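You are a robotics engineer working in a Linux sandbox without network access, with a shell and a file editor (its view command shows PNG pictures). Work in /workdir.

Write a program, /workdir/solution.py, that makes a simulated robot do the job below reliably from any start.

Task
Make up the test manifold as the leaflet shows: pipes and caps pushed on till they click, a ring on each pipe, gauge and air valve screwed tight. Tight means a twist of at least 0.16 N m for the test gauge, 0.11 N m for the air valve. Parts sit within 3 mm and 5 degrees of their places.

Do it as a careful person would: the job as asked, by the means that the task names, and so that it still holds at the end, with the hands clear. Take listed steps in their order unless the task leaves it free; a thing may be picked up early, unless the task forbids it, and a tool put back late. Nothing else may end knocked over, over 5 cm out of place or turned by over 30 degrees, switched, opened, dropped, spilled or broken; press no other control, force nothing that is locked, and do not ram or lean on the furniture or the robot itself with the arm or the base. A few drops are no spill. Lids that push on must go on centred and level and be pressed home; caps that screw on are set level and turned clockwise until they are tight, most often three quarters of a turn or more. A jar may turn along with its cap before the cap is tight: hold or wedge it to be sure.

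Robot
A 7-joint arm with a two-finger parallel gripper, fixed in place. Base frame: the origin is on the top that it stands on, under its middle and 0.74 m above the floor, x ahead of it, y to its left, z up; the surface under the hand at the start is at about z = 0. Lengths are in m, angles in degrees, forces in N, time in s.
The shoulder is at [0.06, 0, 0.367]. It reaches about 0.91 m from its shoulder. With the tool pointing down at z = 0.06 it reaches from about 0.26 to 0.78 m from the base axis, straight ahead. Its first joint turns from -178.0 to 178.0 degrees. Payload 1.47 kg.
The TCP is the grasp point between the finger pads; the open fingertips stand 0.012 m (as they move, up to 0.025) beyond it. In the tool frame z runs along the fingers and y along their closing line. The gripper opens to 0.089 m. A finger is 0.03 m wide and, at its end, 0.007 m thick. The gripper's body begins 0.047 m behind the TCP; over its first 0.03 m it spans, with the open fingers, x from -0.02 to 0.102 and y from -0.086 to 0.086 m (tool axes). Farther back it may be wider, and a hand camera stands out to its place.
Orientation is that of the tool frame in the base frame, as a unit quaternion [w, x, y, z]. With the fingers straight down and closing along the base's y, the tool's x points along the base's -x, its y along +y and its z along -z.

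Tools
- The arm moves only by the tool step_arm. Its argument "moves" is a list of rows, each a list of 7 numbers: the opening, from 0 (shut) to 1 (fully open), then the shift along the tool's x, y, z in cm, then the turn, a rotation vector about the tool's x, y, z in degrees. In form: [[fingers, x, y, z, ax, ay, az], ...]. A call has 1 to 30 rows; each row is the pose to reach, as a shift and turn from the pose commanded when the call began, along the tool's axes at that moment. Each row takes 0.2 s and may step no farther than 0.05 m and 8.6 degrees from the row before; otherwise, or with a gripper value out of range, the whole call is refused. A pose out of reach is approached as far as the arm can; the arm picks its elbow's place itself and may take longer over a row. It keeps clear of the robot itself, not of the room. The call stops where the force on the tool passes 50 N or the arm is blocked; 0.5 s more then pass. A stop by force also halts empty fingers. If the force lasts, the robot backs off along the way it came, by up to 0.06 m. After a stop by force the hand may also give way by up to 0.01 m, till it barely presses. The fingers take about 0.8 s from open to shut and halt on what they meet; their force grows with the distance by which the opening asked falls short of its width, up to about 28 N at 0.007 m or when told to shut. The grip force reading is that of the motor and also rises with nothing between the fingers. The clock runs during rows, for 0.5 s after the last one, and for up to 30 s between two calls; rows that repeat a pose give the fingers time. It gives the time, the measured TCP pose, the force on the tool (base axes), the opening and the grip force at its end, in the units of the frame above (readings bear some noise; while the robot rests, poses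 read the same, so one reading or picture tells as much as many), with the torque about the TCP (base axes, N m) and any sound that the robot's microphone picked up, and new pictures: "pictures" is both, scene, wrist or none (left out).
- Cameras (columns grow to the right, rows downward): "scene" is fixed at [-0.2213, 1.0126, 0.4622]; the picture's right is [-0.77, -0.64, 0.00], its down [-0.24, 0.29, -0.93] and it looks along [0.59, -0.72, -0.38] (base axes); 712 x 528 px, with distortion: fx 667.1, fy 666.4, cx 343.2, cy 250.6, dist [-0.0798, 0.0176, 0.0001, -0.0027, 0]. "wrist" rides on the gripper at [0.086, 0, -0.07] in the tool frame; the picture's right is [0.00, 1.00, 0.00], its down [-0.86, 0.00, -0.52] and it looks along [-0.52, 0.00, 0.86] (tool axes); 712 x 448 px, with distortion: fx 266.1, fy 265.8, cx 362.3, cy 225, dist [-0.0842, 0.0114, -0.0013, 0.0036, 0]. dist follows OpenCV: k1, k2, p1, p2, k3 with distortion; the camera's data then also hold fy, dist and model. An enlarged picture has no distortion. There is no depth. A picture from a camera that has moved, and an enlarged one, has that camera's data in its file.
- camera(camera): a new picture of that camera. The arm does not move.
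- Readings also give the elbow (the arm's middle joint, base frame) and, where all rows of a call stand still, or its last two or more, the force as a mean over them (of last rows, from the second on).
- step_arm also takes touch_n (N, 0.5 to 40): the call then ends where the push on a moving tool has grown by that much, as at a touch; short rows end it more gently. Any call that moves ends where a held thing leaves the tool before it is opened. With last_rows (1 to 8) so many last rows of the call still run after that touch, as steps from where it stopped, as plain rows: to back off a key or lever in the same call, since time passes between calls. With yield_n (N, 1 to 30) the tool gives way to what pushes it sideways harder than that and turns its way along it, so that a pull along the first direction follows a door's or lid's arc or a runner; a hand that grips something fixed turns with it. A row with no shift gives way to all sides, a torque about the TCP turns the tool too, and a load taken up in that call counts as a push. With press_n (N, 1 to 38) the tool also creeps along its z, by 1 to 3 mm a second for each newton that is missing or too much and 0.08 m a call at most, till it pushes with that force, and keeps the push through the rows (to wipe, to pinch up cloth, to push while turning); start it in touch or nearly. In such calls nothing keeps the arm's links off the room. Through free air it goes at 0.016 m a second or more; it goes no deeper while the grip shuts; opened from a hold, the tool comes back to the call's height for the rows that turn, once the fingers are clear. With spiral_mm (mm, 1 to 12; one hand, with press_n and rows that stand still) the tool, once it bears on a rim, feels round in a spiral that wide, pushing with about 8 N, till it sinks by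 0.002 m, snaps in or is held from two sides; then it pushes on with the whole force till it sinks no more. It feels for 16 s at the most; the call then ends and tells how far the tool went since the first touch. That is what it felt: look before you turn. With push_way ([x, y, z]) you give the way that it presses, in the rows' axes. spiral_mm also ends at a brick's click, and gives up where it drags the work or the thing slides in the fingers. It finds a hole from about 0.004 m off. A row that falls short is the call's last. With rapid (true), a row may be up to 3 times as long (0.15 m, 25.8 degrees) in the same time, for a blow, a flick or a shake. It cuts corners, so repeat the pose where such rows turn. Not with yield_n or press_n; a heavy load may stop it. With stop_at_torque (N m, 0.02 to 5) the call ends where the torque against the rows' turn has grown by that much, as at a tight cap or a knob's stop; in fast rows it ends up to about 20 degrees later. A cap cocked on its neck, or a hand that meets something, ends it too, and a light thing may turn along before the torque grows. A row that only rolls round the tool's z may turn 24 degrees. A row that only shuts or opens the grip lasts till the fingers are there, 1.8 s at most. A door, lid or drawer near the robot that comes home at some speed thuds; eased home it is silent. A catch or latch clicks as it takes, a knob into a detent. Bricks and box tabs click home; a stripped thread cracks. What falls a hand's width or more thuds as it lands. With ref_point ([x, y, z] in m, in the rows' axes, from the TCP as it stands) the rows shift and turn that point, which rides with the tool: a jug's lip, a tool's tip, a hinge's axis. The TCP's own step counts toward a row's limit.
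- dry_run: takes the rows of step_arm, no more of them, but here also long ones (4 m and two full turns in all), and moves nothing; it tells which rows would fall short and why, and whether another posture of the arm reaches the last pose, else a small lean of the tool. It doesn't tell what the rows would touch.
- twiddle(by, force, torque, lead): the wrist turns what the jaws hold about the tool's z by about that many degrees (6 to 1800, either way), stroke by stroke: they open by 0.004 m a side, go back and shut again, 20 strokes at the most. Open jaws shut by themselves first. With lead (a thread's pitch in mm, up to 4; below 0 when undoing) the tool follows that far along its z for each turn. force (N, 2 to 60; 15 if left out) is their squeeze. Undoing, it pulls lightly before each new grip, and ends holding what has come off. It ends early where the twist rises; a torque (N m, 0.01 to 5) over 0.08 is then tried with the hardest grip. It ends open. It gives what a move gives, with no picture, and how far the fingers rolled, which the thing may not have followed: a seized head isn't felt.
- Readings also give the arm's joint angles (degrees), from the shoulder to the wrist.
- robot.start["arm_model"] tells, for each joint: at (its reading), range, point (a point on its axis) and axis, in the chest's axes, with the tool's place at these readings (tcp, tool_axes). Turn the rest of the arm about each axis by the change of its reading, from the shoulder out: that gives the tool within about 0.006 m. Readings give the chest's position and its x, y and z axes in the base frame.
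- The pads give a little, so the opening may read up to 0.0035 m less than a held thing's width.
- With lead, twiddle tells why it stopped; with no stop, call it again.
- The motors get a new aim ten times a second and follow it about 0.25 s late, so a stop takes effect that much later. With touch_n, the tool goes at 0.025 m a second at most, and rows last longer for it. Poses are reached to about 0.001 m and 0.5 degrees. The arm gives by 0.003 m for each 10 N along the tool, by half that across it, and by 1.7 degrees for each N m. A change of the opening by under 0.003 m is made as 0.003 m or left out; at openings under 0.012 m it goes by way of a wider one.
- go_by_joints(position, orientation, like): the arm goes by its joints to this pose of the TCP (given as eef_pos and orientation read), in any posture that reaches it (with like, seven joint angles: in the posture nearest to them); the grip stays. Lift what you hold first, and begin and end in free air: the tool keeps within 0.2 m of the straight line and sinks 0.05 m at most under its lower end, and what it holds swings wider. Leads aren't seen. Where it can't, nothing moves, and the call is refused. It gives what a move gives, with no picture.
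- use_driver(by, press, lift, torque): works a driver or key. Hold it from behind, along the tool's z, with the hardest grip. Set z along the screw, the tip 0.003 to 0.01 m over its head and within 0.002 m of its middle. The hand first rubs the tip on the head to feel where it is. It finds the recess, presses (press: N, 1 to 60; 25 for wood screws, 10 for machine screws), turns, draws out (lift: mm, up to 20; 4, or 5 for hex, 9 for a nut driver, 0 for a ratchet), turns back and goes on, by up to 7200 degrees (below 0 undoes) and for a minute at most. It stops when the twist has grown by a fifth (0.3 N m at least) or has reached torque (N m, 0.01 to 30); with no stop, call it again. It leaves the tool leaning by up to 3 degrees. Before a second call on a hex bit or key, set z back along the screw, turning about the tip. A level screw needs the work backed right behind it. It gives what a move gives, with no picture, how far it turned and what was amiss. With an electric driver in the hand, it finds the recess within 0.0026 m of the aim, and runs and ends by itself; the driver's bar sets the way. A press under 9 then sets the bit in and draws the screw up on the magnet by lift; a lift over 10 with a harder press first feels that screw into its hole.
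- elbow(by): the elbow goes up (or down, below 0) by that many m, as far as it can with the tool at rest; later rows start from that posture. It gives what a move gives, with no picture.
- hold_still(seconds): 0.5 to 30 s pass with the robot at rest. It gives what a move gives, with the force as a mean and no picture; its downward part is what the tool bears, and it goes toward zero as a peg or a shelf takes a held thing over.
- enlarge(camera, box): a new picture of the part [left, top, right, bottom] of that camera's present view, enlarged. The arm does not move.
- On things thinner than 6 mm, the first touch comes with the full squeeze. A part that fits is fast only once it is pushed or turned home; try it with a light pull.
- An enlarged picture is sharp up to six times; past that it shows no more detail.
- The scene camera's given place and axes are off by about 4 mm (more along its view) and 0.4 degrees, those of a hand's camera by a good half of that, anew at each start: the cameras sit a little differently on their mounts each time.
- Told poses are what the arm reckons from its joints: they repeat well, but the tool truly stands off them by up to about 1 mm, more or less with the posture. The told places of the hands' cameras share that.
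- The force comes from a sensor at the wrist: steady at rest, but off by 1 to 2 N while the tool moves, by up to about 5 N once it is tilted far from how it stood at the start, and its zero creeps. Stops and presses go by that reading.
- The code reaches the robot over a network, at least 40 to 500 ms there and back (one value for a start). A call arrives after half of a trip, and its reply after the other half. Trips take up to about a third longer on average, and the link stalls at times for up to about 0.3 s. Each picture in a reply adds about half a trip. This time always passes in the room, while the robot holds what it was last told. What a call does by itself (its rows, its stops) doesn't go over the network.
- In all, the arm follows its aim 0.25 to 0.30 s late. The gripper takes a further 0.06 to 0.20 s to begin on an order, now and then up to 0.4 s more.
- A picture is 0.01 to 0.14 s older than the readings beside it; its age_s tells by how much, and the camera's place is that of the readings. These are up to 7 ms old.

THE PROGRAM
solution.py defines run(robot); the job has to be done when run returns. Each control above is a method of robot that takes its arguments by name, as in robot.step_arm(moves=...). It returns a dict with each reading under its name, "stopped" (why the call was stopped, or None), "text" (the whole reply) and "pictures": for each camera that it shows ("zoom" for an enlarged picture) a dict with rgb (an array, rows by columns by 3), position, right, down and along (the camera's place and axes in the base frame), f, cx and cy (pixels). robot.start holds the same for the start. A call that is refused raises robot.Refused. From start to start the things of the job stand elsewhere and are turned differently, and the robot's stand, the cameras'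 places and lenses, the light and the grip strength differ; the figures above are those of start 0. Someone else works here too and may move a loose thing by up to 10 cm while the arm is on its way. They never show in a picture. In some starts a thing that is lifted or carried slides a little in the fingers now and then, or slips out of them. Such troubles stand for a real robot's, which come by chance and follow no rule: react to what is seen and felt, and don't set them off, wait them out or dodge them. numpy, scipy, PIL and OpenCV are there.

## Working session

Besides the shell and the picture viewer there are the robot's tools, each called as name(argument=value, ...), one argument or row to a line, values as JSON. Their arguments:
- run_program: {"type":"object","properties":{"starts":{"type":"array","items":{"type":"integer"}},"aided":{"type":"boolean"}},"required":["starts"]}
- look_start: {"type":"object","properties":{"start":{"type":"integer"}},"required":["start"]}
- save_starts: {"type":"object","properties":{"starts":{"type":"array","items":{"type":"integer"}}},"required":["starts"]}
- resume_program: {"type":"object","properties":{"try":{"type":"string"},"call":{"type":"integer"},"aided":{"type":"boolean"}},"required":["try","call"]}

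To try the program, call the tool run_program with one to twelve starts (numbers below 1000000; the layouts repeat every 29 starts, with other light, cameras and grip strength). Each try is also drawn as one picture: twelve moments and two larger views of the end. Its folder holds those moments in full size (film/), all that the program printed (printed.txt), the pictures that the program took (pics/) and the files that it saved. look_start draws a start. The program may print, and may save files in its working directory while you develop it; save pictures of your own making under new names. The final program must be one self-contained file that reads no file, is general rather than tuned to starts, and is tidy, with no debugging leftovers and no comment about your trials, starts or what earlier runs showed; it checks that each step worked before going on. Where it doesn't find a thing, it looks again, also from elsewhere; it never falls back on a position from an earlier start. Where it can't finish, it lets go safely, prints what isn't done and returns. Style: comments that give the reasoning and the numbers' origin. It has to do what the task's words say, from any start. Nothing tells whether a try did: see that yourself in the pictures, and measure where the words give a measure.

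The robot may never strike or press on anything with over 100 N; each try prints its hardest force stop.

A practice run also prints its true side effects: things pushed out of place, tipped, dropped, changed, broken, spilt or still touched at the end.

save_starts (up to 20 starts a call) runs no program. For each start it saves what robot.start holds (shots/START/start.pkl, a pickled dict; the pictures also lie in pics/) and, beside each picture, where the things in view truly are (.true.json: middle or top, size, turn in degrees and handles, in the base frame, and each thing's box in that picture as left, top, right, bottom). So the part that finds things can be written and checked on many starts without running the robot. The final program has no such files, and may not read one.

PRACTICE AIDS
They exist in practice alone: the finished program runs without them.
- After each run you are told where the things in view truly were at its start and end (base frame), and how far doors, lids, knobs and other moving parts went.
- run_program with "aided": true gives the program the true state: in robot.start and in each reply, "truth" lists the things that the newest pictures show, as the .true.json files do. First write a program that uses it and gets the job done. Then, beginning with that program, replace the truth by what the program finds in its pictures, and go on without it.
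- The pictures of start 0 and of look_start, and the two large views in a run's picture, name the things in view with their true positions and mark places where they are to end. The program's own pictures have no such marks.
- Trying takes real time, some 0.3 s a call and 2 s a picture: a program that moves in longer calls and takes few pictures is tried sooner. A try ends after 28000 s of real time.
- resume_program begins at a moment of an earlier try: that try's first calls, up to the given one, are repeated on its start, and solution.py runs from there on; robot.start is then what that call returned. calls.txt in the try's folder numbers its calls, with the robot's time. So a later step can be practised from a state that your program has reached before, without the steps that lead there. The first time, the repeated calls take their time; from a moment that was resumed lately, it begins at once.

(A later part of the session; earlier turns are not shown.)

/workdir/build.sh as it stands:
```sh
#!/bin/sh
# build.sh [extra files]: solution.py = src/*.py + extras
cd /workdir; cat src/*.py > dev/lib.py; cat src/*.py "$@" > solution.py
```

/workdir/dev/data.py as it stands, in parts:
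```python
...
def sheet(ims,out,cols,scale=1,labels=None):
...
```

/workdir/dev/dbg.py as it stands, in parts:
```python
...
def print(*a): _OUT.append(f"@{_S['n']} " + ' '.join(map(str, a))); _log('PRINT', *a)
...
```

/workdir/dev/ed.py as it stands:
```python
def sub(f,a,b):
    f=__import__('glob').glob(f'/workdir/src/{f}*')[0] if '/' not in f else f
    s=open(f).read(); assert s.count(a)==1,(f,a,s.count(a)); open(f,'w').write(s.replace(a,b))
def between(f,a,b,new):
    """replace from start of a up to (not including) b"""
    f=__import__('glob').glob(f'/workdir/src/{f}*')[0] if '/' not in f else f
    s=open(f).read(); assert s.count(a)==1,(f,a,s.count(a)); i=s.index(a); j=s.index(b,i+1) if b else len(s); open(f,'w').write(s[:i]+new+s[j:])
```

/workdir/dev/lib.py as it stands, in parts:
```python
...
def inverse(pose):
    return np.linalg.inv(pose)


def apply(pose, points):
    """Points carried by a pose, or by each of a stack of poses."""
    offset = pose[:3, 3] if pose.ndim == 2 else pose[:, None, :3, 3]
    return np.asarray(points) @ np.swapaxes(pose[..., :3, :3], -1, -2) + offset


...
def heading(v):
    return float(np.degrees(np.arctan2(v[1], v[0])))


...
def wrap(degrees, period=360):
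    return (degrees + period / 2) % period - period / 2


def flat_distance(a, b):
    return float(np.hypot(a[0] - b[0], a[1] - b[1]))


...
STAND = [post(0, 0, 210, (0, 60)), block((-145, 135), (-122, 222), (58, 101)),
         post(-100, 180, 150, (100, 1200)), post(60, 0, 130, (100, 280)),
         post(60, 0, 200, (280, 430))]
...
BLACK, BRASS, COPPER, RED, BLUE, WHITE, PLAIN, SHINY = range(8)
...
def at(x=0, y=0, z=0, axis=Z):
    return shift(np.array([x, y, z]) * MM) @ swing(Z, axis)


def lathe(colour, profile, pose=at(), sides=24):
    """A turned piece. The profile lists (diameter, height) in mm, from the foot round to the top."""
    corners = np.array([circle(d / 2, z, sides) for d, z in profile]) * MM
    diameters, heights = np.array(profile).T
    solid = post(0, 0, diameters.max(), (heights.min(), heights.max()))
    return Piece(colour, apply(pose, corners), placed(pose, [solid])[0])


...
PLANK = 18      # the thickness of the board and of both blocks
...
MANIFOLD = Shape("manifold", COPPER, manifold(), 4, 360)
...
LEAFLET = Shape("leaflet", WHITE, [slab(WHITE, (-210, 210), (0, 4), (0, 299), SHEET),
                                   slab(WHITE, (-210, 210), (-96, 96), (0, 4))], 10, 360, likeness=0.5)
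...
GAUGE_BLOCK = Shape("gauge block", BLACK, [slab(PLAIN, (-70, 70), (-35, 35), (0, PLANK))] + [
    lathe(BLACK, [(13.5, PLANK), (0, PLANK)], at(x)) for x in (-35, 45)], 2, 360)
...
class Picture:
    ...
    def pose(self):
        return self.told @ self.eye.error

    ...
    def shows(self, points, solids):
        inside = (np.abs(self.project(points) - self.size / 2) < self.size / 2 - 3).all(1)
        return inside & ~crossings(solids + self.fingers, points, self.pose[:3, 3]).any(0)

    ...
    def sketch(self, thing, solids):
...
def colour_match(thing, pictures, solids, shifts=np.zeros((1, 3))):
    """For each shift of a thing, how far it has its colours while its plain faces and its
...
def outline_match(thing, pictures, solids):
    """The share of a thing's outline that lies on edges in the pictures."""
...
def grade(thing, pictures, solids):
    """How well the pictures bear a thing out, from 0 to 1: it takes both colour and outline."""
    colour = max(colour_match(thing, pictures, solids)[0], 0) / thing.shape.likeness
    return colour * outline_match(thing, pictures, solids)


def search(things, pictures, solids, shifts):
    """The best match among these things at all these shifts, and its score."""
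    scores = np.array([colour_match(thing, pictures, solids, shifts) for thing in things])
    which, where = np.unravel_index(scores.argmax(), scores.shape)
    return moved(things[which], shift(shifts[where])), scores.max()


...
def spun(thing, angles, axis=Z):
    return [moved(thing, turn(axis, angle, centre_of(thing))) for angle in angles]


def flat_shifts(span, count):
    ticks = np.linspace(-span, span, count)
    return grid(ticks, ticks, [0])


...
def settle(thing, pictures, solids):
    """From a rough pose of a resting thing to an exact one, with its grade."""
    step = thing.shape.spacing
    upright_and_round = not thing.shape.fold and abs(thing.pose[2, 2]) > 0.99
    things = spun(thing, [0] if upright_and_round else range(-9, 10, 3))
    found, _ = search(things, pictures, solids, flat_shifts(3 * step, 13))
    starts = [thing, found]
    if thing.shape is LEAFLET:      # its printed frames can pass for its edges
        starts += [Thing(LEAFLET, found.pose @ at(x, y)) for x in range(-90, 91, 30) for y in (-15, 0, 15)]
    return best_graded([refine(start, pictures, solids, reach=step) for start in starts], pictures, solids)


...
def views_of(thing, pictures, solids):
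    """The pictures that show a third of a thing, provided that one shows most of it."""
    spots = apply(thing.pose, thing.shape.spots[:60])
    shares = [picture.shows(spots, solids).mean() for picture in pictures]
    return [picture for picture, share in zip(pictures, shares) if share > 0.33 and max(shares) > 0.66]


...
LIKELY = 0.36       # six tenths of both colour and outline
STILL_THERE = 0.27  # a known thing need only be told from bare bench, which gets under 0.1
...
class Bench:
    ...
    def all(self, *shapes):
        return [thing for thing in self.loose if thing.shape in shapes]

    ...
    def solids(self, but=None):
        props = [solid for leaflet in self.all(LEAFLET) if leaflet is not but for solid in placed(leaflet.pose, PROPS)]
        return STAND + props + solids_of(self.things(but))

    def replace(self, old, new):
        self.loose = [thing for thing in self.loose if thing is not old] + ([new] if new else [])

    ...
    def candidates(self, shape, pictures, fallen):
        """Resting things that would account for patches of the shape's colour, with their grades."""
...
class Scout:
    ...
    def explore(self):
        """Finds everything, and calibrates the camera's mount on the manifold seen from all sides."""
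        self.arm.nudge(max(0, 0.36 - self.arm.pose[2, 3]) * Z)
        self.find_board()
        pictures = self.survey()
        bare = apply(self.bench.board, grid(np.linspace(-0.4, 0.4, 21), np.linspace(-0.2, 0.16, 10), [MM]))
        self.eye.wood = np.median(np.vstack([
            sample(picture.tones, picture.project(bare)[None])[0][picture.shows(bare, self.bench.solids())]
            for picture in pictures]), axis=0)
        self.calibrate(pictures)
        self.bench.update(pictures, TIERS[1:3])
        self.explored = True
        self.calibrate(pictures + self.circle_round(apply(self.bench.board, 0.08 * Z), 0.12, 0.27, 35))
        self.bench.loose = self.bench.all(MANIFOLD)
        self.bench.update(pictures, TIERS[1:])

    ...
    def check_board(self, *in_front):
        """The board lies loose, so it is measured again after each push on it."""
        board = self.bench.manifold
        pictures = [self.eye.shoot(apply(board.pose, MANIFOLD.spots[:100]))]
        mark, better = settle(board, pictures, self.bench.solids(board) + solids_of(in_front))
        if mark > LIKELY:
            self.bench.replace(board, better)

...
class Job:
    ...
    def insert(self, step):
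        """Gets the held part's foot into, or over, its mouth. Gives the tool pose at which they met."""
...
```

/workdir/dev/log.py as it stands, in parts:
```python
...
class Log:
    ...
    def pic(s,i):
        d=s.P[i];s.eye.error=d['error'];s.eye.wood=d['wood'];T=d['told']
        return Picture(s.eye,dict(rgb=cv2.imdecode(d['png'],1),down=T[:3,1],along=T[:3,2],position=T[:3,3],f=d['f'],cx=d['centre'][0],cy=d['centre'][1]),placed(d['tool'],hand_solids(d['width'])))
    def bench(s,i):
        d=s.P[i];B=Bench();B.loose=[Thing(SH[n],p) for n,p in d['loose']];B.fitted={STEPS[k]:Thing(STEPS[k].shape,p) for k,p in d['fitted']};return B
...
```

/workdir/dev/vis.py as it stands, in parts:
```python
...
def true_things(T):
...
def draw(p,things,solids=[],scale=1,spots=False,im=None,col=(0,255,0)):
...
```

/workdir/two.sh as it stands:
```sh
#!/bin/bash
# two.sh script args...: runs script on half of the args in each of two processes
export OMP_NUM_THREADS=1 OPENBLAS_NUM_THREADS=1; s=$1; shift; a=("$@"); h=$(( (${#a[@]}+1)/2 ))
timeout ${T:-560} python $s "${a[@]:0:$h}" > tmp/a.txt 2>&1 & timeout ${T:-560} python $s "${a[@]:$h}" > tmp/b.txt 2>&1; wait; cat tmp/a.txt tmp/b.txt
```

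```bash
cd /workdir && cat dev/det.py; T=570 ./two.sh dev/det.py 027s81 027s85 027s86 027s64 027s66 027s68 027s69 027s76 | cut -c1-260
```

```text
"""det.py run...: redo the survey detection and the close looks on logged pictures, compare with truth"""
from log import *
import time,re,collections
def truth(P):
    T=[]
    for p in P: T+=[t for t in p['truth'] or [] if 'centre' in t]
    return true_things(T)
for r in sys.argv[1:]:
    L=Log(r.replace('s','_start'));tr=open(L.dir+'/trace.txt').read()
    seg=tr[tr.index('> survey'):];seg=seg[:seg.index('> calibrate')];I=list(map(int,re.findall(r'\. pic (\d+)',seg)))
    first=int(re.search(r'\. pic (\d+)',tr[tr.index('> complete'):])[1])
    pics=[L.pic(i) for i in I];L.pic(first);B=L.bench(first);B.loose=B.all(MANIFOLD);TH=truth(L.P[:first]);C=[];oc=B.candidates
    def cand(s,p,f): x=oc(s,p,f);C.extend(x);return x
    B.candidates=cand;t0=time.time();B.update(pics,TIERS[1:]);txt=[]
    near=lambda t,T:min([np.linalg.norm(t.pose[:3,3]-o.pose[:3,3]) for o in T if o.shape is t.shape]+[1])*1000
    for t in B.loose:
        sc=([m for m,x in C if x is t]+[1])[0];d=near(t,TH)
        if t.shape in(TAPE,SPOOL,PEG_BLOCK): d=0
        if sc<.5 and t.shape is not LEAFLET or d>(12 if t.shape is LEAFLET else 4): txt.append(f"{t.shape.name[:7]} {sc:.2f}"+(f" OFF{d:.0f}" if d>4 else ''))
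    miss=[(o.shape.name,centre_of(o).round(2).tolist()) for o in TH if near(o,B.loose)>15]
    W=[(round(float(m),2),x.shape.name) for m,x in C if x.shape in KIT and min([flat_distance(centre_of(x),centre_of(o)) for o in TH if o.shape is x.shape]+[1])>.03]
    print(r,f'{time.time()-t0:.0f}s',len(B.loose),txt,'MISS',miss,'WRONG',sorted(W)[::-1][:3],flush=True)
027s81 27s 19 ['leaflet 0.66 OFF93'] MISS [('gauge block', [0.42, -0.11, 0.01]), ('leaflet', [0.64, 0.22, 0.13])] WRONG [(0.31, 'cap'), (0.3, 'cap'), (0.26, 'cap')]
027s85 24s 18 [] MISS [('cap', [0.15, 0.02, 0.01]), ('gauge block', [0.37, 0.04, 0.01])] WRONG [(0.36, 'air valve'), (0.33, 'air valve'), (0.25, 'cap')]
027s86 24s 19 ['cap 0.54 OFF18'] MISS [('cap', [0.13, 0.24, 0.01]), ('gauge block', [0.42, -0.06, 0.01])] WRONG [(0.32, 'cap'), (0.32, 'cap'), (0.31, 'cap')]
027s64 26s 19 [] MISS [('gauge block', [0.29, -0.3, 0.01])] WRONG [(0.21, 'cap'), (0.21, 'air valve'), (0.2, 'cap')]
027s66 22s 19 [] MISS [('gauge block', [0.29, -0.23, 0.01])] WRONG [(0.25, 'air valve'), (0.23, 'test gauge'), (0.22, 'cap')]
027s68 23s 19 [] MISS [('gauge block', [0.42, 0.04, 0.01])] WRONG [(0.28, 'cap'), (0.28, 'cap'), (0.28, 'cap')]
027s69 28s 19 ['cap 0.47'] MISS [('gauge block', [0.29, -0.3, 0.01])] WRONG [(0.22, 'cap'), (0.21, 'cap'), (0.21, 'cap')]
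027s76 26s 19 ['air val 0.50'] MISS [('gauge block', [0.36, -0.04, 0.01])] WRONG [(0.26, 'air valve'), (0.25, 'air valve'), (0.19, 'air valve')]
```

```bash
cd /workdir && for s in 81 85 64; do grep "= loose" runs/027_start$s/trace.txt | sed -n 3p | cut -c1-520; done; cat src/35_shapes.py | sed -n 60,167p
```

```text
  34   55.2  = loose mani[350 169] leaf[642 309] red [303 381] red [364 430] blue[304 431] blue[363 380] spoo[ 651 -251] test[472 272] tape[641 619] cap[233 168] cap[477  81] cap[294 -37] air [ 368 -214] cap[124 249] ring[494 557] ring[176  48] ring[194 469] ring[482 177] gaug[ 420 -111] peg [333 405]
  39   76.6  = loose mani[300 320] leaf[589 299] red [326 559] red [388 606] blue[329 609] blue[386 556] tape[590 770] test[517  17] spoo[ 600 -100] cap[215 -43] cap[134 262] air [289  30] cap[198  76] ring[169 529] ring[120 522] ring[435 273] ring[452 489] gaug[371  40] peg [357 582]
  45   76.5  = loose mani[439 -56] leaf[ 659 -253] red [560 198] red [633 171] blue[603 223] blue[589 146] test[ 209 -438] spoo[ 354 -565] tape[962  58] cap[ 420 -250] cap[ 455 -216] cap[ 266 -180] cap[ 198 -142] air [ 533 -179] ring[375  66] ring[446 193] ring[467 296] ring[295 106] gaug[ 290 -304] peg [596 184]
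                                    label[1:]), 2).reshape(-1, 6, 3))

        edges = np.vstack(edges)
        lengths = np.linalg.norm(edges[:, 1] - edges[:, 0], axis=1)
        counts = np.ceil(lengths / self.spacing - 1e-6).astype(int)
        along = np.concatenate([(np.arange(n) + 0.5) / n for n in counts])[:, None]
        start, end, left, right, label = np.swapaxes(edges.repeat(counts, 0), 0, 1)
        self.edge_points, self.edge_ways = start + along * (end - start), unit(end - start)
        self.edge_sides, self.edge_labels = np.array([left, right]), label[:, :2].astype(int)
        self.edge_sharp = (left * right).sum(1) < np.cos(np.radians(28))

        facets = np.vstack(facets)
        areas = np.cumsum(np.linalg.norm(facets[:, 4], axis=1))
        u, v, w = qmc.Halton(3, scramble=False).random(int(areas[-1] / (2 * self.spacing) ** 2)).T
        a, b, c, d, area, label = np.swapaxes(facets[np.searchsorted(areas, u * areas[-1])], 0, 1)
        v, w = v[:, None], w[:, None]
        self.spots = (1 - w) * (a + v * (b - a)) + w * (c + v * (d - c))
        self.spot_normals, self.spot_labels = unit(area), label[:, :2].astype(int)
        self.heart = self.spots[self.spot_labels[:, 1] == self.colour].mean(0)


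def centre_of(thing):
    return apply(thing.pose, thing.shape.middle)


def underside(thing):
    return apply(thing.pose, thing.shape.corners)[:, 2].min()


def solids_of(things):
    return [solid for shape, pose in things for solid in placed(pose, shape.solids)]


# Every part has its origin at the end that goes on first, and z along its axis.
PLANK = 18      # the thickness of the board and of both blocks
THREAD = lathe(BRASS, [(0, 0), (11.2, 0), (12.3, 1), (12.3, 12)])
GAUGE = Shape("test gauge", BLACK, [
    THREAD, slab(BRASS, (-6.9, 6.9), (-6.9, 6.9), (12, 28)),
    lathe(BLACK, [(0, -12), (49.6, -12), (51.8, -11), (51.8, 12), (46, 12)], at(z=52, axis=-Y), 36),
    lathe(PLAIN, [(46, 12), (0, 12)], at(z=52, axis=-Y), 36)], 2, 360,
    [LYING, turn(X, -90), UPRIGHT], [turn(Y, angle) for angle in (67, -67, 75, -75)])      # on its rim
VALVE = Shape("air valve", BRASS, [
    THREAD, rod(BRASS, 20.7, 12, 25.8, sides=6), lathe(BRASS, [(7, 25.8), (7, 38)]),
    lathe(BLACK, [(0, 38), (9.6, 38), (9.6, 48), (8, 49), (0, 49)])], 1.5, 60, [LYING, UPRIGHT])
PIPES = RED_PIPE, BLUE_PIPE = [
    Shape(name, colour, [lathe(colour, [(12, 0), (15.9, 0), (15.9, 85), (12, 85)])], 2, 0, falls=[LYING])
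    for name, colour in (("red pipe", RED), ("blue pipe", BLUE))]
# A ring's shadow fills a third of its surroundings, and passes for black.
RING = Shape("ring", BLACK, [lathe(BLACK, [(17.4, 8.4), (17.4, 0), (20.4, 0), (20.4, 8.4)]),
                             lathe(SHINY, [(20.4, 8.4), (17.4, 8.4)])], 1.2, 0, falls=[LYING], likeness=0.7)
CAP = Shape("cap", BRASS, [lathe(BRASS, [(22.5, 3.6), (24.5, 3.6), (24.5, 23), (20.4, 27), (0, 27)]),
                           lathe(PLAIN, [(16.4, 0), (22.5, 0), (22.5, 3.6)]), lathe(BRASS, [(0, 0), (16.4, 0)])],
            1.5, 0, [UPRIGHT, LYING], [turn(X, 180)])
THREADED = GAUGE, VALVE
KIT = {GAUGE: 1, VALVE: 1, RED_PIPE: 2, BLUE_PIPE: 2, RING: 4, CAP: 4}

# The board's frame has x along the headers, away from the link pipe, and y toward HOT.
GAUGE_PORT, VALVE_PORT = (-65, 40), (-110, -40)
BARBS = [((25, 40), RED), ((115, 40), RED), ((-20, -40), BLUE), ((70, -40), BLUE)]
PORT_TOP, SHOULDER, BARB_TOP = 70, 82, 99.6


def port(x, y):
    return [lathe(BRASS, [(22, 42), (22, PORT_TOP - 1), (20, PORT_TOP), (13.5, PORT_TOP)], at(x, y))]


def barb(x, y):
    return [rod(BRASS, 21.8, SHOULDER - 2, SHOULDER, at(x, y)),
            lathe(BRASS, [(11.3, SHOULDER), (11.3, 95), (9.5, BARB_TOP), (7.3, BARB_TOP)], at(x, y))]


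def manifold():
    pieces = [slab(PLAIN, (-170, 170), (-80, 80), (0, 18)),
              lathe(PLAIN, [(11, -45), (11, 45)], at(-153, 0, 38, Y)),
              *port(*GAUGE_PORT), *port(*VALVE_PORT)]
    for y, clips in ((40, (-88, 140)), (-40, (-65, 120))):
        header = at(0, y, 38, X)
        pieces += [lathe(COPPER, [(28, -126), (28, 146), (20, 152), (0, 154)], header),
                   rod(BRASS, 34, -141, -126, header @ turn(Z, 30), 6)]
        for x in clips:
            pieces += [lathe(BLACK, [(31, x - 5), (31, x + 5)], header),
                       slab(BLACK, (x - 5, x + 5), (y - 24, y + 24), (18, 25))]
    for (x, y), colour in BARBS:
        pieces += [*barb(x, y), rod(BRASS, 20, 54, 76, at(x, y), 6),
                   slab(colour, (x - 4, x + 4), (y - 20, y - 15), (52, 78))]
    return pieces


MANIFOLD = Shape("manifold", COPPER, manifold(), 4, 360)
PORT, BARB = Shape("port", BRASS, port(0, 0)), Shape("barb", BRASS, barb(0, 0))

# Things that only have to be left alone. The leaflet is an A3 sheet, half covered by print.
SHEET = at(y=-96) @ turn(X, -28)
LEAFLET = Shape("leaflet", WHITE, [slab(WHITE, (-210, 210), (0, 4), (0, 299), SHEET),
                                   slab(WHITE, (-210, 210), (-96, 96), (0, 4))], 10, 360, likeness=0.5)
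PROPS = placed(SHEET, [block((-210, 210), (4, 110), (60, 299))])       # the room for the fins behind it
GAUGE_BLOCK = Shape("gauge block", BLACK, [slab(PLAIN, (-70, 70), (-35, 35), (0, PLANK))] + [
    lathe(BLACK, [(13.5, PLANK), (0, PLANK)], at(x)) for x in (-35, 45)], 2, 360)
PEGS = [((-25, 30), RED_PIPE), ((25, -30), RED_PIPE), ((25, 30), BLUE_PIPE), ((-25, -30), BLUE_PIPE)]
PEG_BLOCK = Shape("peg block", PLAIN, [slab(PLAIN, (-50, 50), (-55, 55), (0, PLANK))] + [
    rod(PLAIN, 11, PLANK, 34, at(*place)) for place, _ in PEGS], 4, 180)
# On their pegs the pipes hide each other, so they are first looked for as one thing.
PIPE_SET = Shape("pipes", RED, [rod(pipe.colour, 15.9, 0, 85, at(*place))
                                for place, pipe in PEGS], 3, 180)
TAPE, SPOOL = (Shape(name, BLUE, [lathe(BLUE, [(outer, 0), (outer, height), (inner, height)])], 4)
               for name, outer, inner, height in (("tape roll", 116, 76, 48), ("spool", 54, 24, 16)))
```

```bash
cd /workdir; sed -n 1,59p src/35_shapes.py; cat dev/log.py | head -40; cat tmp/r14.py
```

```text
# ---------------------------------------------------------------- what the things look like

# PLAIN is none of the colours before it; SHINY may look like any of them.
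BLACK, BRASS, COPPER, RED, BLUE, WHITE, PLAIN, SHINY = range(8)
Piece = namedtuple("Piece", "colour corners solid")
Thing = namedtuple("Thing", "shape pose")


def at(x=0, y=0, z=0, axis=Z):
    return shift(np.array([x, y, z]) * MM) @ swing(Z, axis)


def lathe(colour, profile, pose=at(), sides=24):
    """A turned piece. The profile lists (diameter, height) in mm, from the foot round to the top."""
    corners = np.array([circle(d / 2, z, sides) for d, z in profile]) * MM
    diameters, heights = np.array(profile).T
    solid = post(0, 0, diameters.max(), (heights.min(), heights.max()))
    return Piece(colour, apply(pose, corners), placed(pose, [solid])[0])


def rod(colour, diameter, low, high, pose=at(), sides=24):
    return lathe(colour, [(0, low), (diameter, low), (diameter, high), (0, high)], pose, sides)


def slab(colour, xs, ys, zs, pose=at()):
    solid, = placed(pose, [block(xs, ys, zs)])
    cube = np.array([circle(r * np.sqrt(2), z, 4, 45) for r, z in ((0, -1), (1, -1), (1, 1), (0, 1))])
    return Piece(colour, apply(solid.pose, cube * solid.half), solid)


UPRIGHT, LYING = at(), turn(X, 90)


class Shape:
    """Pieces, as samples along their edges and spots on their faces.

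    `colour` is what gives the thing away, `fold` the least turn about z after which it
    looks the same (0: any), `rests` lists how it may be laid out, `falls` how else it may
    land, and `likeness` is how well the real thing matches at best.
    """

    def __init__(self, name, colour, pieces, spacing=2, fold=0, rests=(UPRIGHT,), falls=(), likeness=1):
        self.name, self.colour, self.pieces, self.likeness = name, colour, pieces, likeness
        self.spacing, self.fold, self.rests, self.falls = spacing * MM, fold, rests, falls
        self.solids = [piece.solid for piece in pieces]
        self.corners = np.vstack([piece.corners.reshape(-1, 3) for piece in pieces])
        self.middle = (self.corners.min(0) + self.corners.max(0)) / 2
        self.radius = np.linalg.norm(self.corners - self.middle, axis=1).max()
        self.width = max(2 * piece.solid.half[:2].min() for piece in pieces if piece.colour == colour)
        edges, facets = [], []
        for index, (colour, corners, _) in enumerate(pieces):
            beside = np.roll(corners, -1, 1)
            areas = np.cross(beside[1:] - corners[:-1], corners[1:] - beside[:-1])
            normals = np.pad(unit(areas), ((1, 1), (0, 0), (0, 0)))
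            label = np.full(corners.shape, (index, colour, 0))
            edges += [np.stack(columns, 2).reshape(-1, 5, 3) for columns in (
                (corners, beside, normals[:-1], normals[1:], label),
                (corners[:-1], corners[1:], normals[1:-1], np.roll(normals[1:-1], 1, 1), label[1:]))]
            facets.append(np.stack((corners[:-1], beside[:-1], corners[1:], beside[1:], areas,
from vis import *
SH={s.name:s for s in vars(lib).values() if isinstance(s,Shape)}
class Log:
    def __init__(s,run):
        s.dir=sorted(glob.glob(f'/workdir/runs/*{run}'))[-1];s.P=pickle.load(open(s.dir+'/log.pkl','rb'));s.n=int(s.dir.split('start')[-1])
        r=Fake(s.n%29);s.arm=Arm(r,lambda:[]);s.eye=Eye(r,s.arm)
    def pic(s,i):
        d=s.P[i];s.eye.error=d['error'];s.eye.wood=d['wood'];T=d['told']
        return Picture(s.eye,dict(rgb=cv2.imdecode(d['png'],1),down=T[:3,1],along=T[:3,2],position=T[:3,3],f=d['f'],cx=d['centre'][0],cy=d['centre'][1]),placed(d['tool'],hand_solids(d['width'])))
    def bench(s,i):
        d=s.P[i];B=Bench();B.loose=[Thing(SH[n],p) for n,p in d['loose']];B.fitted={STEPS[k]:Thing(STEPS[k].shape,p) for k,p in d['fitted']};return B
    def held(s,i,shape): return Thing(shape,s.P[i]['tool']@inverse(s.P[i]['grip'][0]))
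if __name__=='__main__':
    L=Log(sys.argv[1]);ims=[];I=[int(a) for a in sys.argv[2:] if a[0]!='-']
    for i in I:
        p=L.pic(i);B=L.bench(i);im=p.rgb.copy()
        if '-d' in sys.argv:
            for t in B.things(): draw(p,[t],STAND,im=im)
        ims.append(cv2.resize(im,(712,448)))
    sheet(ims,'/workdir/tmp/a.png',min(len(I),2 if len(I)<5 else 3),1 if len(I)<5 else .66,I)
import sys; sys.path.insert(0,'/workdir/dev')
from log import *
import re
for r in sys.argv[1:]:
    L=Log(r.replace('s','_start'));tr=open(L.dir+'/trace.txt').read()
    seg=tr[tr.index('> survey'):];seg=seg[:seg.index('> calibrate')];I=list(map(int,re.findall(r'\. pic (\d+)',seg)))
    first=int(re.search(r'\. pic (\d+)',tr[tr.index('> complete'):])[1])
    pics=[L.pic(i) for i in I];L.pic(first);B=L.bench(first);B.loose=B.all(MANIFOLD)
    m,t=max(B.candidates(LEAFLET,pics,False),key=lambda p:p[0]);T=[x for p in L.P[:12] for x in p['truth'] or [] if x['name']=='leaflet'][0]
    tt=true_things([T])[0]
    print(r,'%.2f'%m,(apply(inverse(t.pose),T['centre'])[:2]*1000).round(),'%.1f'%wrap(heading(t.pose[:3,0])-heading(tt.pose[:3,0])),'true %.2f'%grade(tt,views_of(tt,pics,B.solids()),B.solids()),end=' | ',flush=True)
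```

```bash
cd /workdir && cat > tmp/g1.py <<'E'
import sys; sys.path.insert(0,'/workdir/dev')
from log import *
import re
ims=[]
for r in sys.argv[1:]:
    L=Log(r.replace('s','_start'));tr=open(L.dir+'/trace.txt').read()
    seg=tr[tr.index('> survey'):];seg=seg[:seg.index('> calibrate')];I=list(map(int,re.findall(r'\. pic (\d+)',seg)))
    first=int(re.search(r'\. pic (\d+)',tr[tr.index('> complete'):])[1])
    pics=[L.pic(i) for i in I];L.pic(first);B=L.bench(first)
    for g in B.all(GAUGE_BLOCK):
        S=B.solids(g);V=views_of(g,pics,S)
        sk=V[0].sketch(g,S)
        print(r,len(V),colour_match(g,V,S),outline_match(g,V,S),len(sk.beside),(sk.beside[:3]*1000).round(1))
    if r==sys.argv[1]:
        T=[x for p in L.P[:12] for x in p['truth'] or [] if x['name']=='leaflet'][0];tt=true_things([T])[0]
        for p in pics:
            im=p.rgb.copy();draw(p,B.all(LEAFLET)+[tt],STAND,im=im);ims.append(cv2.resize(im,(712,448)))
        lf=B.all(LEAFLET)[0];S=B.solids(lf)
        for t in (lf,tt):
            print([round(p.shows(apply(t.pose,t.shape.spots[:60]),S).mean(),2) for p in pics], grade(t,views_of(t,pics,S),S), grade(t,pics,S))
        sheet(ims,'/workdir/tmp/a.png',3,.66,I)
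E
OMP_NUM_THREADS=1 python tmp/g1.py 027s81 027s64
```

```text
027s81 4 [0.3494889] 0.8044064816899733 48 [[-26.    1.2  19.8]
 [-26.7   3.5  19.9]
 [-27.8   5.5  19.9]]
[np.float64(0.07), np.float64(0.0), np.float64(0.0), np.float64(0.1), np.float64(0.73), np.float64(0.8)] 0.6605191504893275 0.6141105156685385
[np.float64(0.07), np.float64(0.0), np.float64(0.0), np.float64(0.27), np.float64(0.85), np.float64(0.68)] 1.2478816784511877 1.2471723718492291
027s64 4 [0.29405582] 0.8213499346645644 48 [[-26.    1.2  19.8]
 [-26.7   3.5  19.9]
 [-27.8   5.5  19.9]]
```

View /workdir/tmp/a.png

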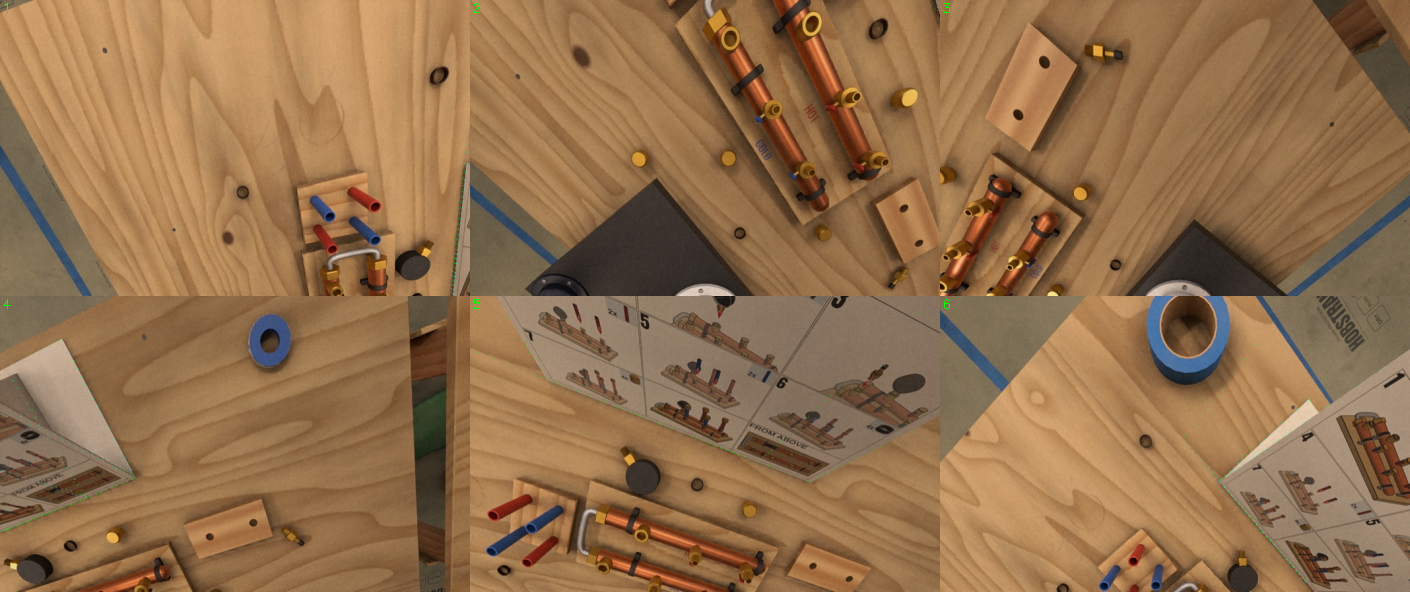

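```bash
cd /workdir && PYTHONPATH=dev python - <<'E'
from ed import *
sub('35','lathe(BLACK, [(13.5, PLANK), (0, PLANK)], at(x))','lathe(BLACK, [(13.5, PLANK - 1), (13.5, PLANK), (0, PLANK)], at(x))')
sub('55','for x in range(-90, 91, 30) for y in (-15, 0, 15)]','for x in range(-180, 181, 30) for y in (-15, 0, 15)]')
E
./build.sh dev/dbg.py; OMP_NUM_THREADS=1 python tmp/g1.py 027s64 027s81 027s85 027s69 | grep ^027 | cut -c1-70; T=540 ./two.sh tmp/r14.py 027s{81,85,86,64,66,68,69,76,77,65,74} 023s{48,49,50,51,52,53,54,55,56,57} 021s{13,14,15,17} 018s{1,3,5,9,16,10,11,12}
```

```text
027s64 4 [0.7742747] 0.8025866875790549 24 [[-26.    1.2  19.8]
027s81 4 [0.79372433] 0.7856675101658014 24 [[-26.    1.2  19.8]
027s85 3 [0.53437935] 0.8062947818557472 12 [[-26.    1.2  19.9]
027s69 4 [0.7290395] 0.727238438300536 24 [[-26.    1.2  19.8]
027s81 0.66 [93.  0.] -0.2 true 1.25 | 027s85 1.12 [-0.  0.] -0.2 true 1.07 | 027s86 1.27 [-1.  1.] -0.3 true 1.14 | 027s64 1.28 [2. 1.] -0.3 true 1.12 | 027s66 0.77 [ 0. -9.] -0.2 true 1.02 | 027s68 1.05 [ 2. -1.] 0.5 true 1.16 | 027s69 1.30 [1. 1.] -0.2 true 1.05 | 027s76 1.22 [-0. -1.] -0.2 true 1.20 | 027s77 1.16 [0. 1.] -0.4 true 1.08 | 027s65 1.17 [ 1. -0.] -0.3 true 1.12 | 027s74 0.84 [-0. -9.] 0.3 true 0.81 | 023s48 1.15 [-1. -0.] -0.3 true 1.05 | 023s49 1.14 [2. 2.] -0.2 true 0.81 | 023s50 0.73 [ 2. -1.] 2.7 true 0.97 | 023s51 1.17 [ 0. -0.] 0.1 true 1.22 | 023s52 0.89 [1. 2.] 0.1 true 0.60 | 023s53 0.87 [ 2. -3.] 1.1 true 0.94 | 023s54 1.25 [-0.  2.] -0.0 true 0.84 | 023s55 1.12 [0. 1.] 0.3 true 1.17 | 023s56 1.19 [-0.  1.] -0.2 true 1.05 | 023s57 1.11 [-1. -1.] 0.1 true 1.28 | 021s13 1.22 [-1.  1.] -0.4 true 1.09 | 021s14 1.22 [ 0. -0.] -0.0 true 1.17 | 021s15 0.87 [-1. -9.] -1.1 true 1.06 | 021s17 0.72 [ 1. -0.] -0.5 true 0.71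 | 018s1 0.85 [ 1. -2.] 1.2 true 0.99 | 018s3 0.84 [ 1. -8.] 0.6 true 1.04 | 018s5 1.21 [1. 1.] -0.0 true 1.19 | 018s9 1.08 [-0.  0.] 0.1 true 1.12 | 018s16 0.83 [ 2. -3.] 1.3 true 0.89 | 018s10 1.26 [0. 1.] -0.1 true 0.96 | 018s11 0.56 [-2. -7.] -0.3 true 0.59 | 018s12 1.17 [ 1. -1.] -0.4 true 1.06 | 
```

```bash
cd /workdir && cat > tmp/g2.py <<'E'
import sys; sys.path.insert(0,'/workdir/dev')
from log import *
import re
for r in sys.argv[1:]:
    L=Log(r.replace('s','_start'));tr=open(L.dir+'/trace.txt').read()
    seg=tr[tr.index('> survey'):];seg=seg[:seg.index('> calibrate')];I=list(map(int,re.findall(r'\. pic (\d+)',seg)))
    first=int(re.search(r'\. pic (\d+)',tr[tr.index('> complete'):])[1])
    pics=[L.pic(i) for i in I];L.pic(first);B=L.bench(first);B.loose=B.all(MANIFOLD)
    T=[x for p in L.P[:12] for x in p['truth'] or [] if x['name']=='leaflet'][0];tt=true_things([T])[0]
    rel=lambda t:((apply(inverse(tt.pose),t.pose[:3,3])[:2]*1000).round().tolist(),round(wrap(heading(t.pose[:3,0])-heading(tt.pose[:3,0])),1))
    os_=lib.settle
    def st(t,v,s):
        m,b=os_(t,v,s);f,_=search(spun(t,range(-9,10,3)),v,s,flat_shifts(.03,13))
        print(r,'guess',rel(t),'found',rel(f),'->',rel(b),round(m,2),'views',[pics.index(p) for p in v],'true',round(grade(tt,v,s),2),'again',rel(os_(b,v,s)[1]));return m,b
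    lib.settle=st;B.candidates(LEAFLET,pics,False);lib.settle=os_
E
OMP_NUM_THREADS=1 timeout 500 python tmp/g2.py 027s81 027s66 023s50 018s11
```

```text
027s81 guess ([24.0, 29.0], -16.0) found ([-6.0, -0.0], -7.0) -> ([-93.0, -0.0], -0.2) 0.66 views [4, 5] true 1.25 again ([-0.0, 3.0], 1.3)
027s66 guess ([43.0, 6.0], 1.0) found ([8.0, 12.0], 1.0) -> ([-0.0, 9.0], -0.2) 0.77 views [3, 4, 5] true 1.02 again ([-1.0, -1.0], 0.2)
023s50 guess ([-105.0, 19.0], -91.0) found ([-130.0, -6.0], -91.0) -> ([-115.0, 112.0], -89.9) 0.4 views [4, 5] true 1.15 again ([-115.0, 112.0], -89.9)
023s50 guess ([-14.0, -5.0], -1.0) found ([-3.0, 5.0], 2.0) -> ([-2.0, 1.0], 2.7) 0.73 views [3, 4] true 0.97 again ([-2.0, 3.0], 1.7)
018s11 guess ([-61.0, 25.0], -1.0) found ([-64.0, 29.0], -1.0) -> ([2.0, 7.0], -0.3) 0.56 views [4, 5] true 0.66 again ([-0.0, -3.0], -0.1)
```

```bash
cd /workdir && PYTHONPATH=dev python - <<'E'
from ed import *
sub('55','range(-180, 181, 30) for y','range(-120, 121, 30) for y')
sub('80','self.bench.loose = self.bench.all(MANIFOLD)\n','self.bench.loose = self.bench.all(MANIFOLD, LEAFLET)\n')
E
./build.sh dev/dbg.py; cat src/10_geom.py src/30_world.py; python - <<'E'
import ast,re
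src=open('/workdir/dev/lib.py').read();t=ast.parse(src)
names=set()
for n in ast.walk(t):
    if isinstance(n,(ast.FunctionDef,ast.ClassDef)): names.add(n.name)
    if isinstance(n,ast.Name) and isinstance(n.ctx,ast.Store): names.add(n.id)
    if isinstance(n,ast.Attribute) and isinstance(n.ctx,ast.Store): names.add(n.attr)
    if isinstance(n,ast.arg): names.add(n.arg)
print([n for n in names if len(re.findall(r'\b'+n+r'\b',src))<2])
print([i for i,l in enumerate(src.split('\n')) if len(l)>120])
E
```

```text
# ---------------------------------------------------------------- geometry

def unit(v):
    v = np.asarray(v, float)
    return v / np.maximum(np.linalg.norm(v, axis=-1, keepdims=True), 1e-12)


def pose_of(axes=None, position=(0, 0, 0)):
    pose = np.eye(4)
    if axes is not None:
        pose[:3, :3] = axes
    pose[:3, 3] = position
    return pose


def shift(by):
    return pose_of(position=by)


def turn(axis, degrees, about=(0, 0, 0)):
    """The motion that turns about a line through the point `about`."""
    axes = Rotation.from_rotvec(unit(axis) * np.radians(degrees)).as_matrix()
    return pose_of(axes, np.asarray(about) - axes @ about)


def motion(twist):
    """The motion given by a rotation vector (rad) and a shift."""
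    return pose_of(Rotation.from_rotvec(twist[:3]).as_matrix(), twist[3:])


def axes_from(y, z):
    """Right-handed axes with this z, and y as near to the given one as can be."""
    z = unit(z)
    x = unit(np.cross(y, z))
    return np.stack([x, np.cross(z, x), z], axis=1)


def swing(a, b, about=(0, 0, 0)):
    """The least turn that brings direction a onto direction b."""
    axis = np.cross(a, b)
    if np.linalg.norm(axis) < 1e-9:
        axis = np.cross(a, X if abs(a[0]) < 0.9 else Y)
    return turn(axis, angle_between(a, b), about)


def inverse(pose):
    return np.linalg.inv(pose)


def apply(pose, points):
    """Points carried by a pose, or by each of a stack of poses."""
    offset = pose[:3, 3] if pose.ndim == 2 else pose[:, None, :3, 3]
    return np.asarray(points) @ np.swapaxes(pose[..., :3, :3], -1, -2) + offset


def angle_between(a, b):
    return float(np.degrees(np.arccos(np.clip(unit(a) @ unit(b), -1, 1))))


def heading(v):
    return float(np.degrees(np.arctan2(v[1], v[0])))


def bearing(degrees):
    return np.array([np.cos(np.radians(degrees)), np.sin(np.radians(degrees)), 0])


def leaning(azimuth, pitch):
    """Tool axes with the fingers down, swung by `pitch` toward the azimuth, which is
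    also the way that the hand camera faces. The closing line stays level."""
    pitch = np.radians(pitch)
    return axes_from(bearing(azimuth + 90), np.sin(pitch) * bearing(azimuth) - np.cos(pitch) * Z)


def wrap(degrees, period=360):
    return (degrees + period / 2) % period - period / 2


def flat_distance(a, b):
    return float(np.hypot(a[0] - b[0], a[1] - b[1]))


def circle(radius, z, count, phase=0):
    return np.array([radius * bearing(phase + 360 * k / count) + z * Z for k in range(count)])


def grid(xs, ys, zs):
    return np.array(list(itertools.product(xs, ys, zs)), float)


# ---------------------------------------------------------------- keeping clear

# A box or, with a radius, a cylinder about the z of its pose.
Solid = namedtuple("Solid", "pose half radius")


def block(xs, ys, zs):
    limits = np.array([xs, ys, zs]) * MM
    return Solid(shift(limits.mean(1)), np.ptp(limits, axis=1) / 2, 0.0)


def post(x, y, diameter, zs):
    r = diameter / 2
    return block((x - r, x + r), (y - r, y + r), zs)._replace(radius=r * MM)


def placed(pose, solids):
    return [solid._replace(pose=pose @ solid.pose) for solid in solids]


def distance_to(solids, points, horizon=0.15):
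    """Each point's distance from the nearest solid, up to the horizon; negative inside."""
    flat = points.reshape(-1, 3).astype(np.float32)
    nearest = np.full(len(flat), horizon, np.float32)
    low, high = flat.min(0, initial=np.inf) - horizon, flat.max(0, initial=-np.inf) + horizon
    for pose, half, radius in solids:
        extent = np.abs(pose[:3, :3]) @ half
        if (pose[:3, 3] + extent < low).any() or (pose[:3, 3] - extent > high).any():
            continue
        local = pose[:3, :3].T.astype(np.float32) @ (flat - pose[:3, 3].astype(np.float32)).T
        dx, dy, dz = np.abs(local) - (half - (radius, radius, 0)).astype(np.float32)[:, None]
        side = np.hypot(np.maximum(dx, 0), np.maximum(dy, 0)) + np.minimum(np.maximum(dx, dy), 0) - radius
        away = np.hypot(np.maximum(side, 0), np.maximum(dz, 0)) + np.minimum(np.maximum(side, dz), 0)
        nearest = np.minimum(nearest, away)
    return nearest.reshape(points.shape[:-1])


def crossings(solids, starts, end, grow=-0.3 * MM):
    """Which solids (rows) lie across the straight lines from the starts to the end. Unless
    told otherwise they are shrunk a little, so that a point on a surface is not hidden by it."""
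    if not solids:
        return np.zeros((0, len(starts)), bool)
    poses, halves, radii = map(np.array, zip(*solids))
    to_solid = poses[:, :3, 3] - end
    off_line = (to_solid ** 2).sum(1)[:, None] - (to_solid @ unit(starts - end).T) ** 2
    crossed = off_line < ((halves + grow) ** 2).sum(1)[:, None]
    solid, line = np.nonzero(crossed)
    start, way = (np.einsum("ni,nij->nj", v, poses[solid, :3, :3])
                  for v in (starts[line] - poses[solid, :3, 3], end - starts[line]))
    limits = (np.multiply.outer((-1, 1), np.maximum(halves[solid] + grow, 0)) - start) / (way + 1e-12)
    enter, leave = np.maximum(limits.min(0).max(1), 0), np.minimum(limits.max(0).min(1), 1)
    nearest = np.clip(-(start * way)[:, :2].sum(1) / ((way ** 2)[:, :2].sum(1) + 1e-12), enter, leave)
    off_axis = np.linalg.norm((start + nearest[:, None] * way)[:, :2], axis=1)
    crossed[solid, line] = (enter < leave) & ((off_axis < radii[solid] + grow) | (radii[solid] == 0))
    return crossed


def hand_solids(opening):
    """The pads, their links and the gripper's body, as they block the hand camera's view."""
    inner, tip = opening / MM / 2, fingertip(opening) / MM + 1
    finger = [block((-17, 17), (inner - 0.5, inner + 15), (tip - 46, tip)),
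              block((-17, 17), (inner + 5, inner + 55), (tip - 90, tip - 36))]
    return finger + placed(turn(Z, 180), finger) + [block((-22, 31), (-52, 52), (-100, -46))]


def hand_clearance(solids, poses, opening):
    """For each tool pose, the hand's gap to the solids and its height over the bench."""
    balls = hand_balls(round(opening / MM))
    centres = apply(poses, balls[:, :3])
    return ((distance_to(solids, centres, 0.05) - balls[:, 3]).min(-1),
            (centres[..., 2] - balls[:, 3]).min(-1))


# The robot's own stand: foot, plate, pole, and the arm's column up to the shoulder.
# The pole is 60 mm thick, but the robot refuses joint moves that pass close by it.
STAND = [post(0, 0, 210, (0, 60)), block((-145, 135), (-122, 222), (58, 101)),
         post(-100, 180, 150, (100, 1200)), post(60, 0, 130, (100, 280)),
         post(60, 0, 200, (280, 430))]


['wrap']
[]
```

```bash
cd /workdir && cat > tmp/g3.py <<'E'
import sys; sys.path.insert(0,'/workdir/dev')
from log import *
import re
for r in sys.argv[1:]:
    L=Log(r.replace('s','_start'));tr=open(L.dir+'/trace.txt').read()
    I=list(map(int,re.findall(r'> check_board\n.*?\. pic (\d+)',tr)));out=[]
    for i in I[::2]:
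        p=L.pic(i);B=L.bench(i);b=B.manifold;m,t=settle(b,[p],B.solids(b))
        out.append(f"{m:.2f}"+(f"({flat_distance(t.pose[:3,3],b.pose[:3,3])*1000:.0f})" if flat_distance(t.pose[:3,3],b.pose[:3,3])>.0015 else ''))
    print(r,*out,flush=True)
E
./two.sh tmp/g3.py 027s{81,85,86,64,66,68,69,76,77,65,74} 023s52
```

```text
027s81 0.55 0.64 0.58 0.57 0.58 0.68 0.63 0.64 0.64 0.66 0.58 0.66 0.67 0.59
027s85 0.44 0.54 0.52 0.56 0.55 0.54 0.46(3) 0.36 0.55 0.59 0.51 0.61 0.60 0.49
027s86 0.50 0.57 0.54 0.64 0.61 0.70 0.51 0.61 0.54 0.62 0.61 0.59 0.60 0.58 0.62 0.63 0.61 0.61 0.61 0.63 0.60 0.59 0.58
027s64 0.54 0.58 0.52 0.69 0.59 0.69 0.52 0.60 0.56 0.62 0.61 0.61
027s66 0.48 0.59 0.57 0.60(2) 0.61 0.62 0.54 0.59 0.60 0.64 0.65 0.56
027s68 0.54 0.55 0.59 0.57 0.64 0.66 0.53 0.62 0.56 0.69 0.67 0.57(2)
027s69 0.51 0.50 0.52 0.63 0.57 0.69 0.52 0.58 0.54 0.59 0.62 0.57
027s76 0.55 0.61(2) 0.58 0.53 0.64 0.55 0.66 0.59 0.68 0.51 0.62 0.56 0.60 0.64 0.68
027s77 0.67 0.48 0.53 0.54 0.56 0.63 0.61 0.57 0.59 0.56 0.57 0.57
027s65 0.50(2) 0.54 0.57 0.61 0.57 0.61 0.51 0.60 0.55 0.64 0.56 0.64 0.62 0.57
027s74 0.59 0.62 0.59 0.63 0.61 0.65 0.60(2) 0.61 0.58 0.64 0.61(2) 0.67
023s52 0.47 0.48 0.53 0.58 0.53 0.59 0.50 0.51 0.65 0.52 0.51 0.52 0.52 0.54
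```

```bash
cd /workdir && PYTHONPATH=dev python - <<'E'
from ed import *
sub('10','''def wrap(degrees, period=360):
    return (degrees + period / 2) % period - period / 2


''','')
sub('80','''        if mark > LIKELY:
            self.bench.replace(board, better)''','''        if mark > STILL_THERE:
            self.bench.replace(board, better)''')
E
echo "def wrap(d,p=360): return (d+p/2)%p-p/2" >> dev/vis.py; ./build.sh dev/dbg.py; rm -rf tmp/src_031; cp -r src tmp/src_031; ./two.sh dev/det.py 027s81 027s85 027s66 023s50 | cut -c1-220
```

```text
027s81 26s 20 ['leaflet 0.66 OFF93'] MISS [('leaflet', [0.64, 0.22, 0.13])] WRONG [(0.31, 'cap'), (0.3, 'cap'), (0.26, 'cap')]
027s85 27s 19 ['gauge b 0.43'] MISS [('cap', [0.15, 0.02, 0.01])] WRONG [(0.36, 'air valve'), (0.33, 'air valve'), (0.25, 'cap')]
027s66 22s 20 [] MISS [] WRONG [(0.25, 'air valve'), (0.23, 'test gauge'), (0.22, 'cap')]
023s50 22s 20 [] MISS [] WRONG [(0.37, 'cap'), (0.27, 'air valve'), (0.25, 'air valve')]
```

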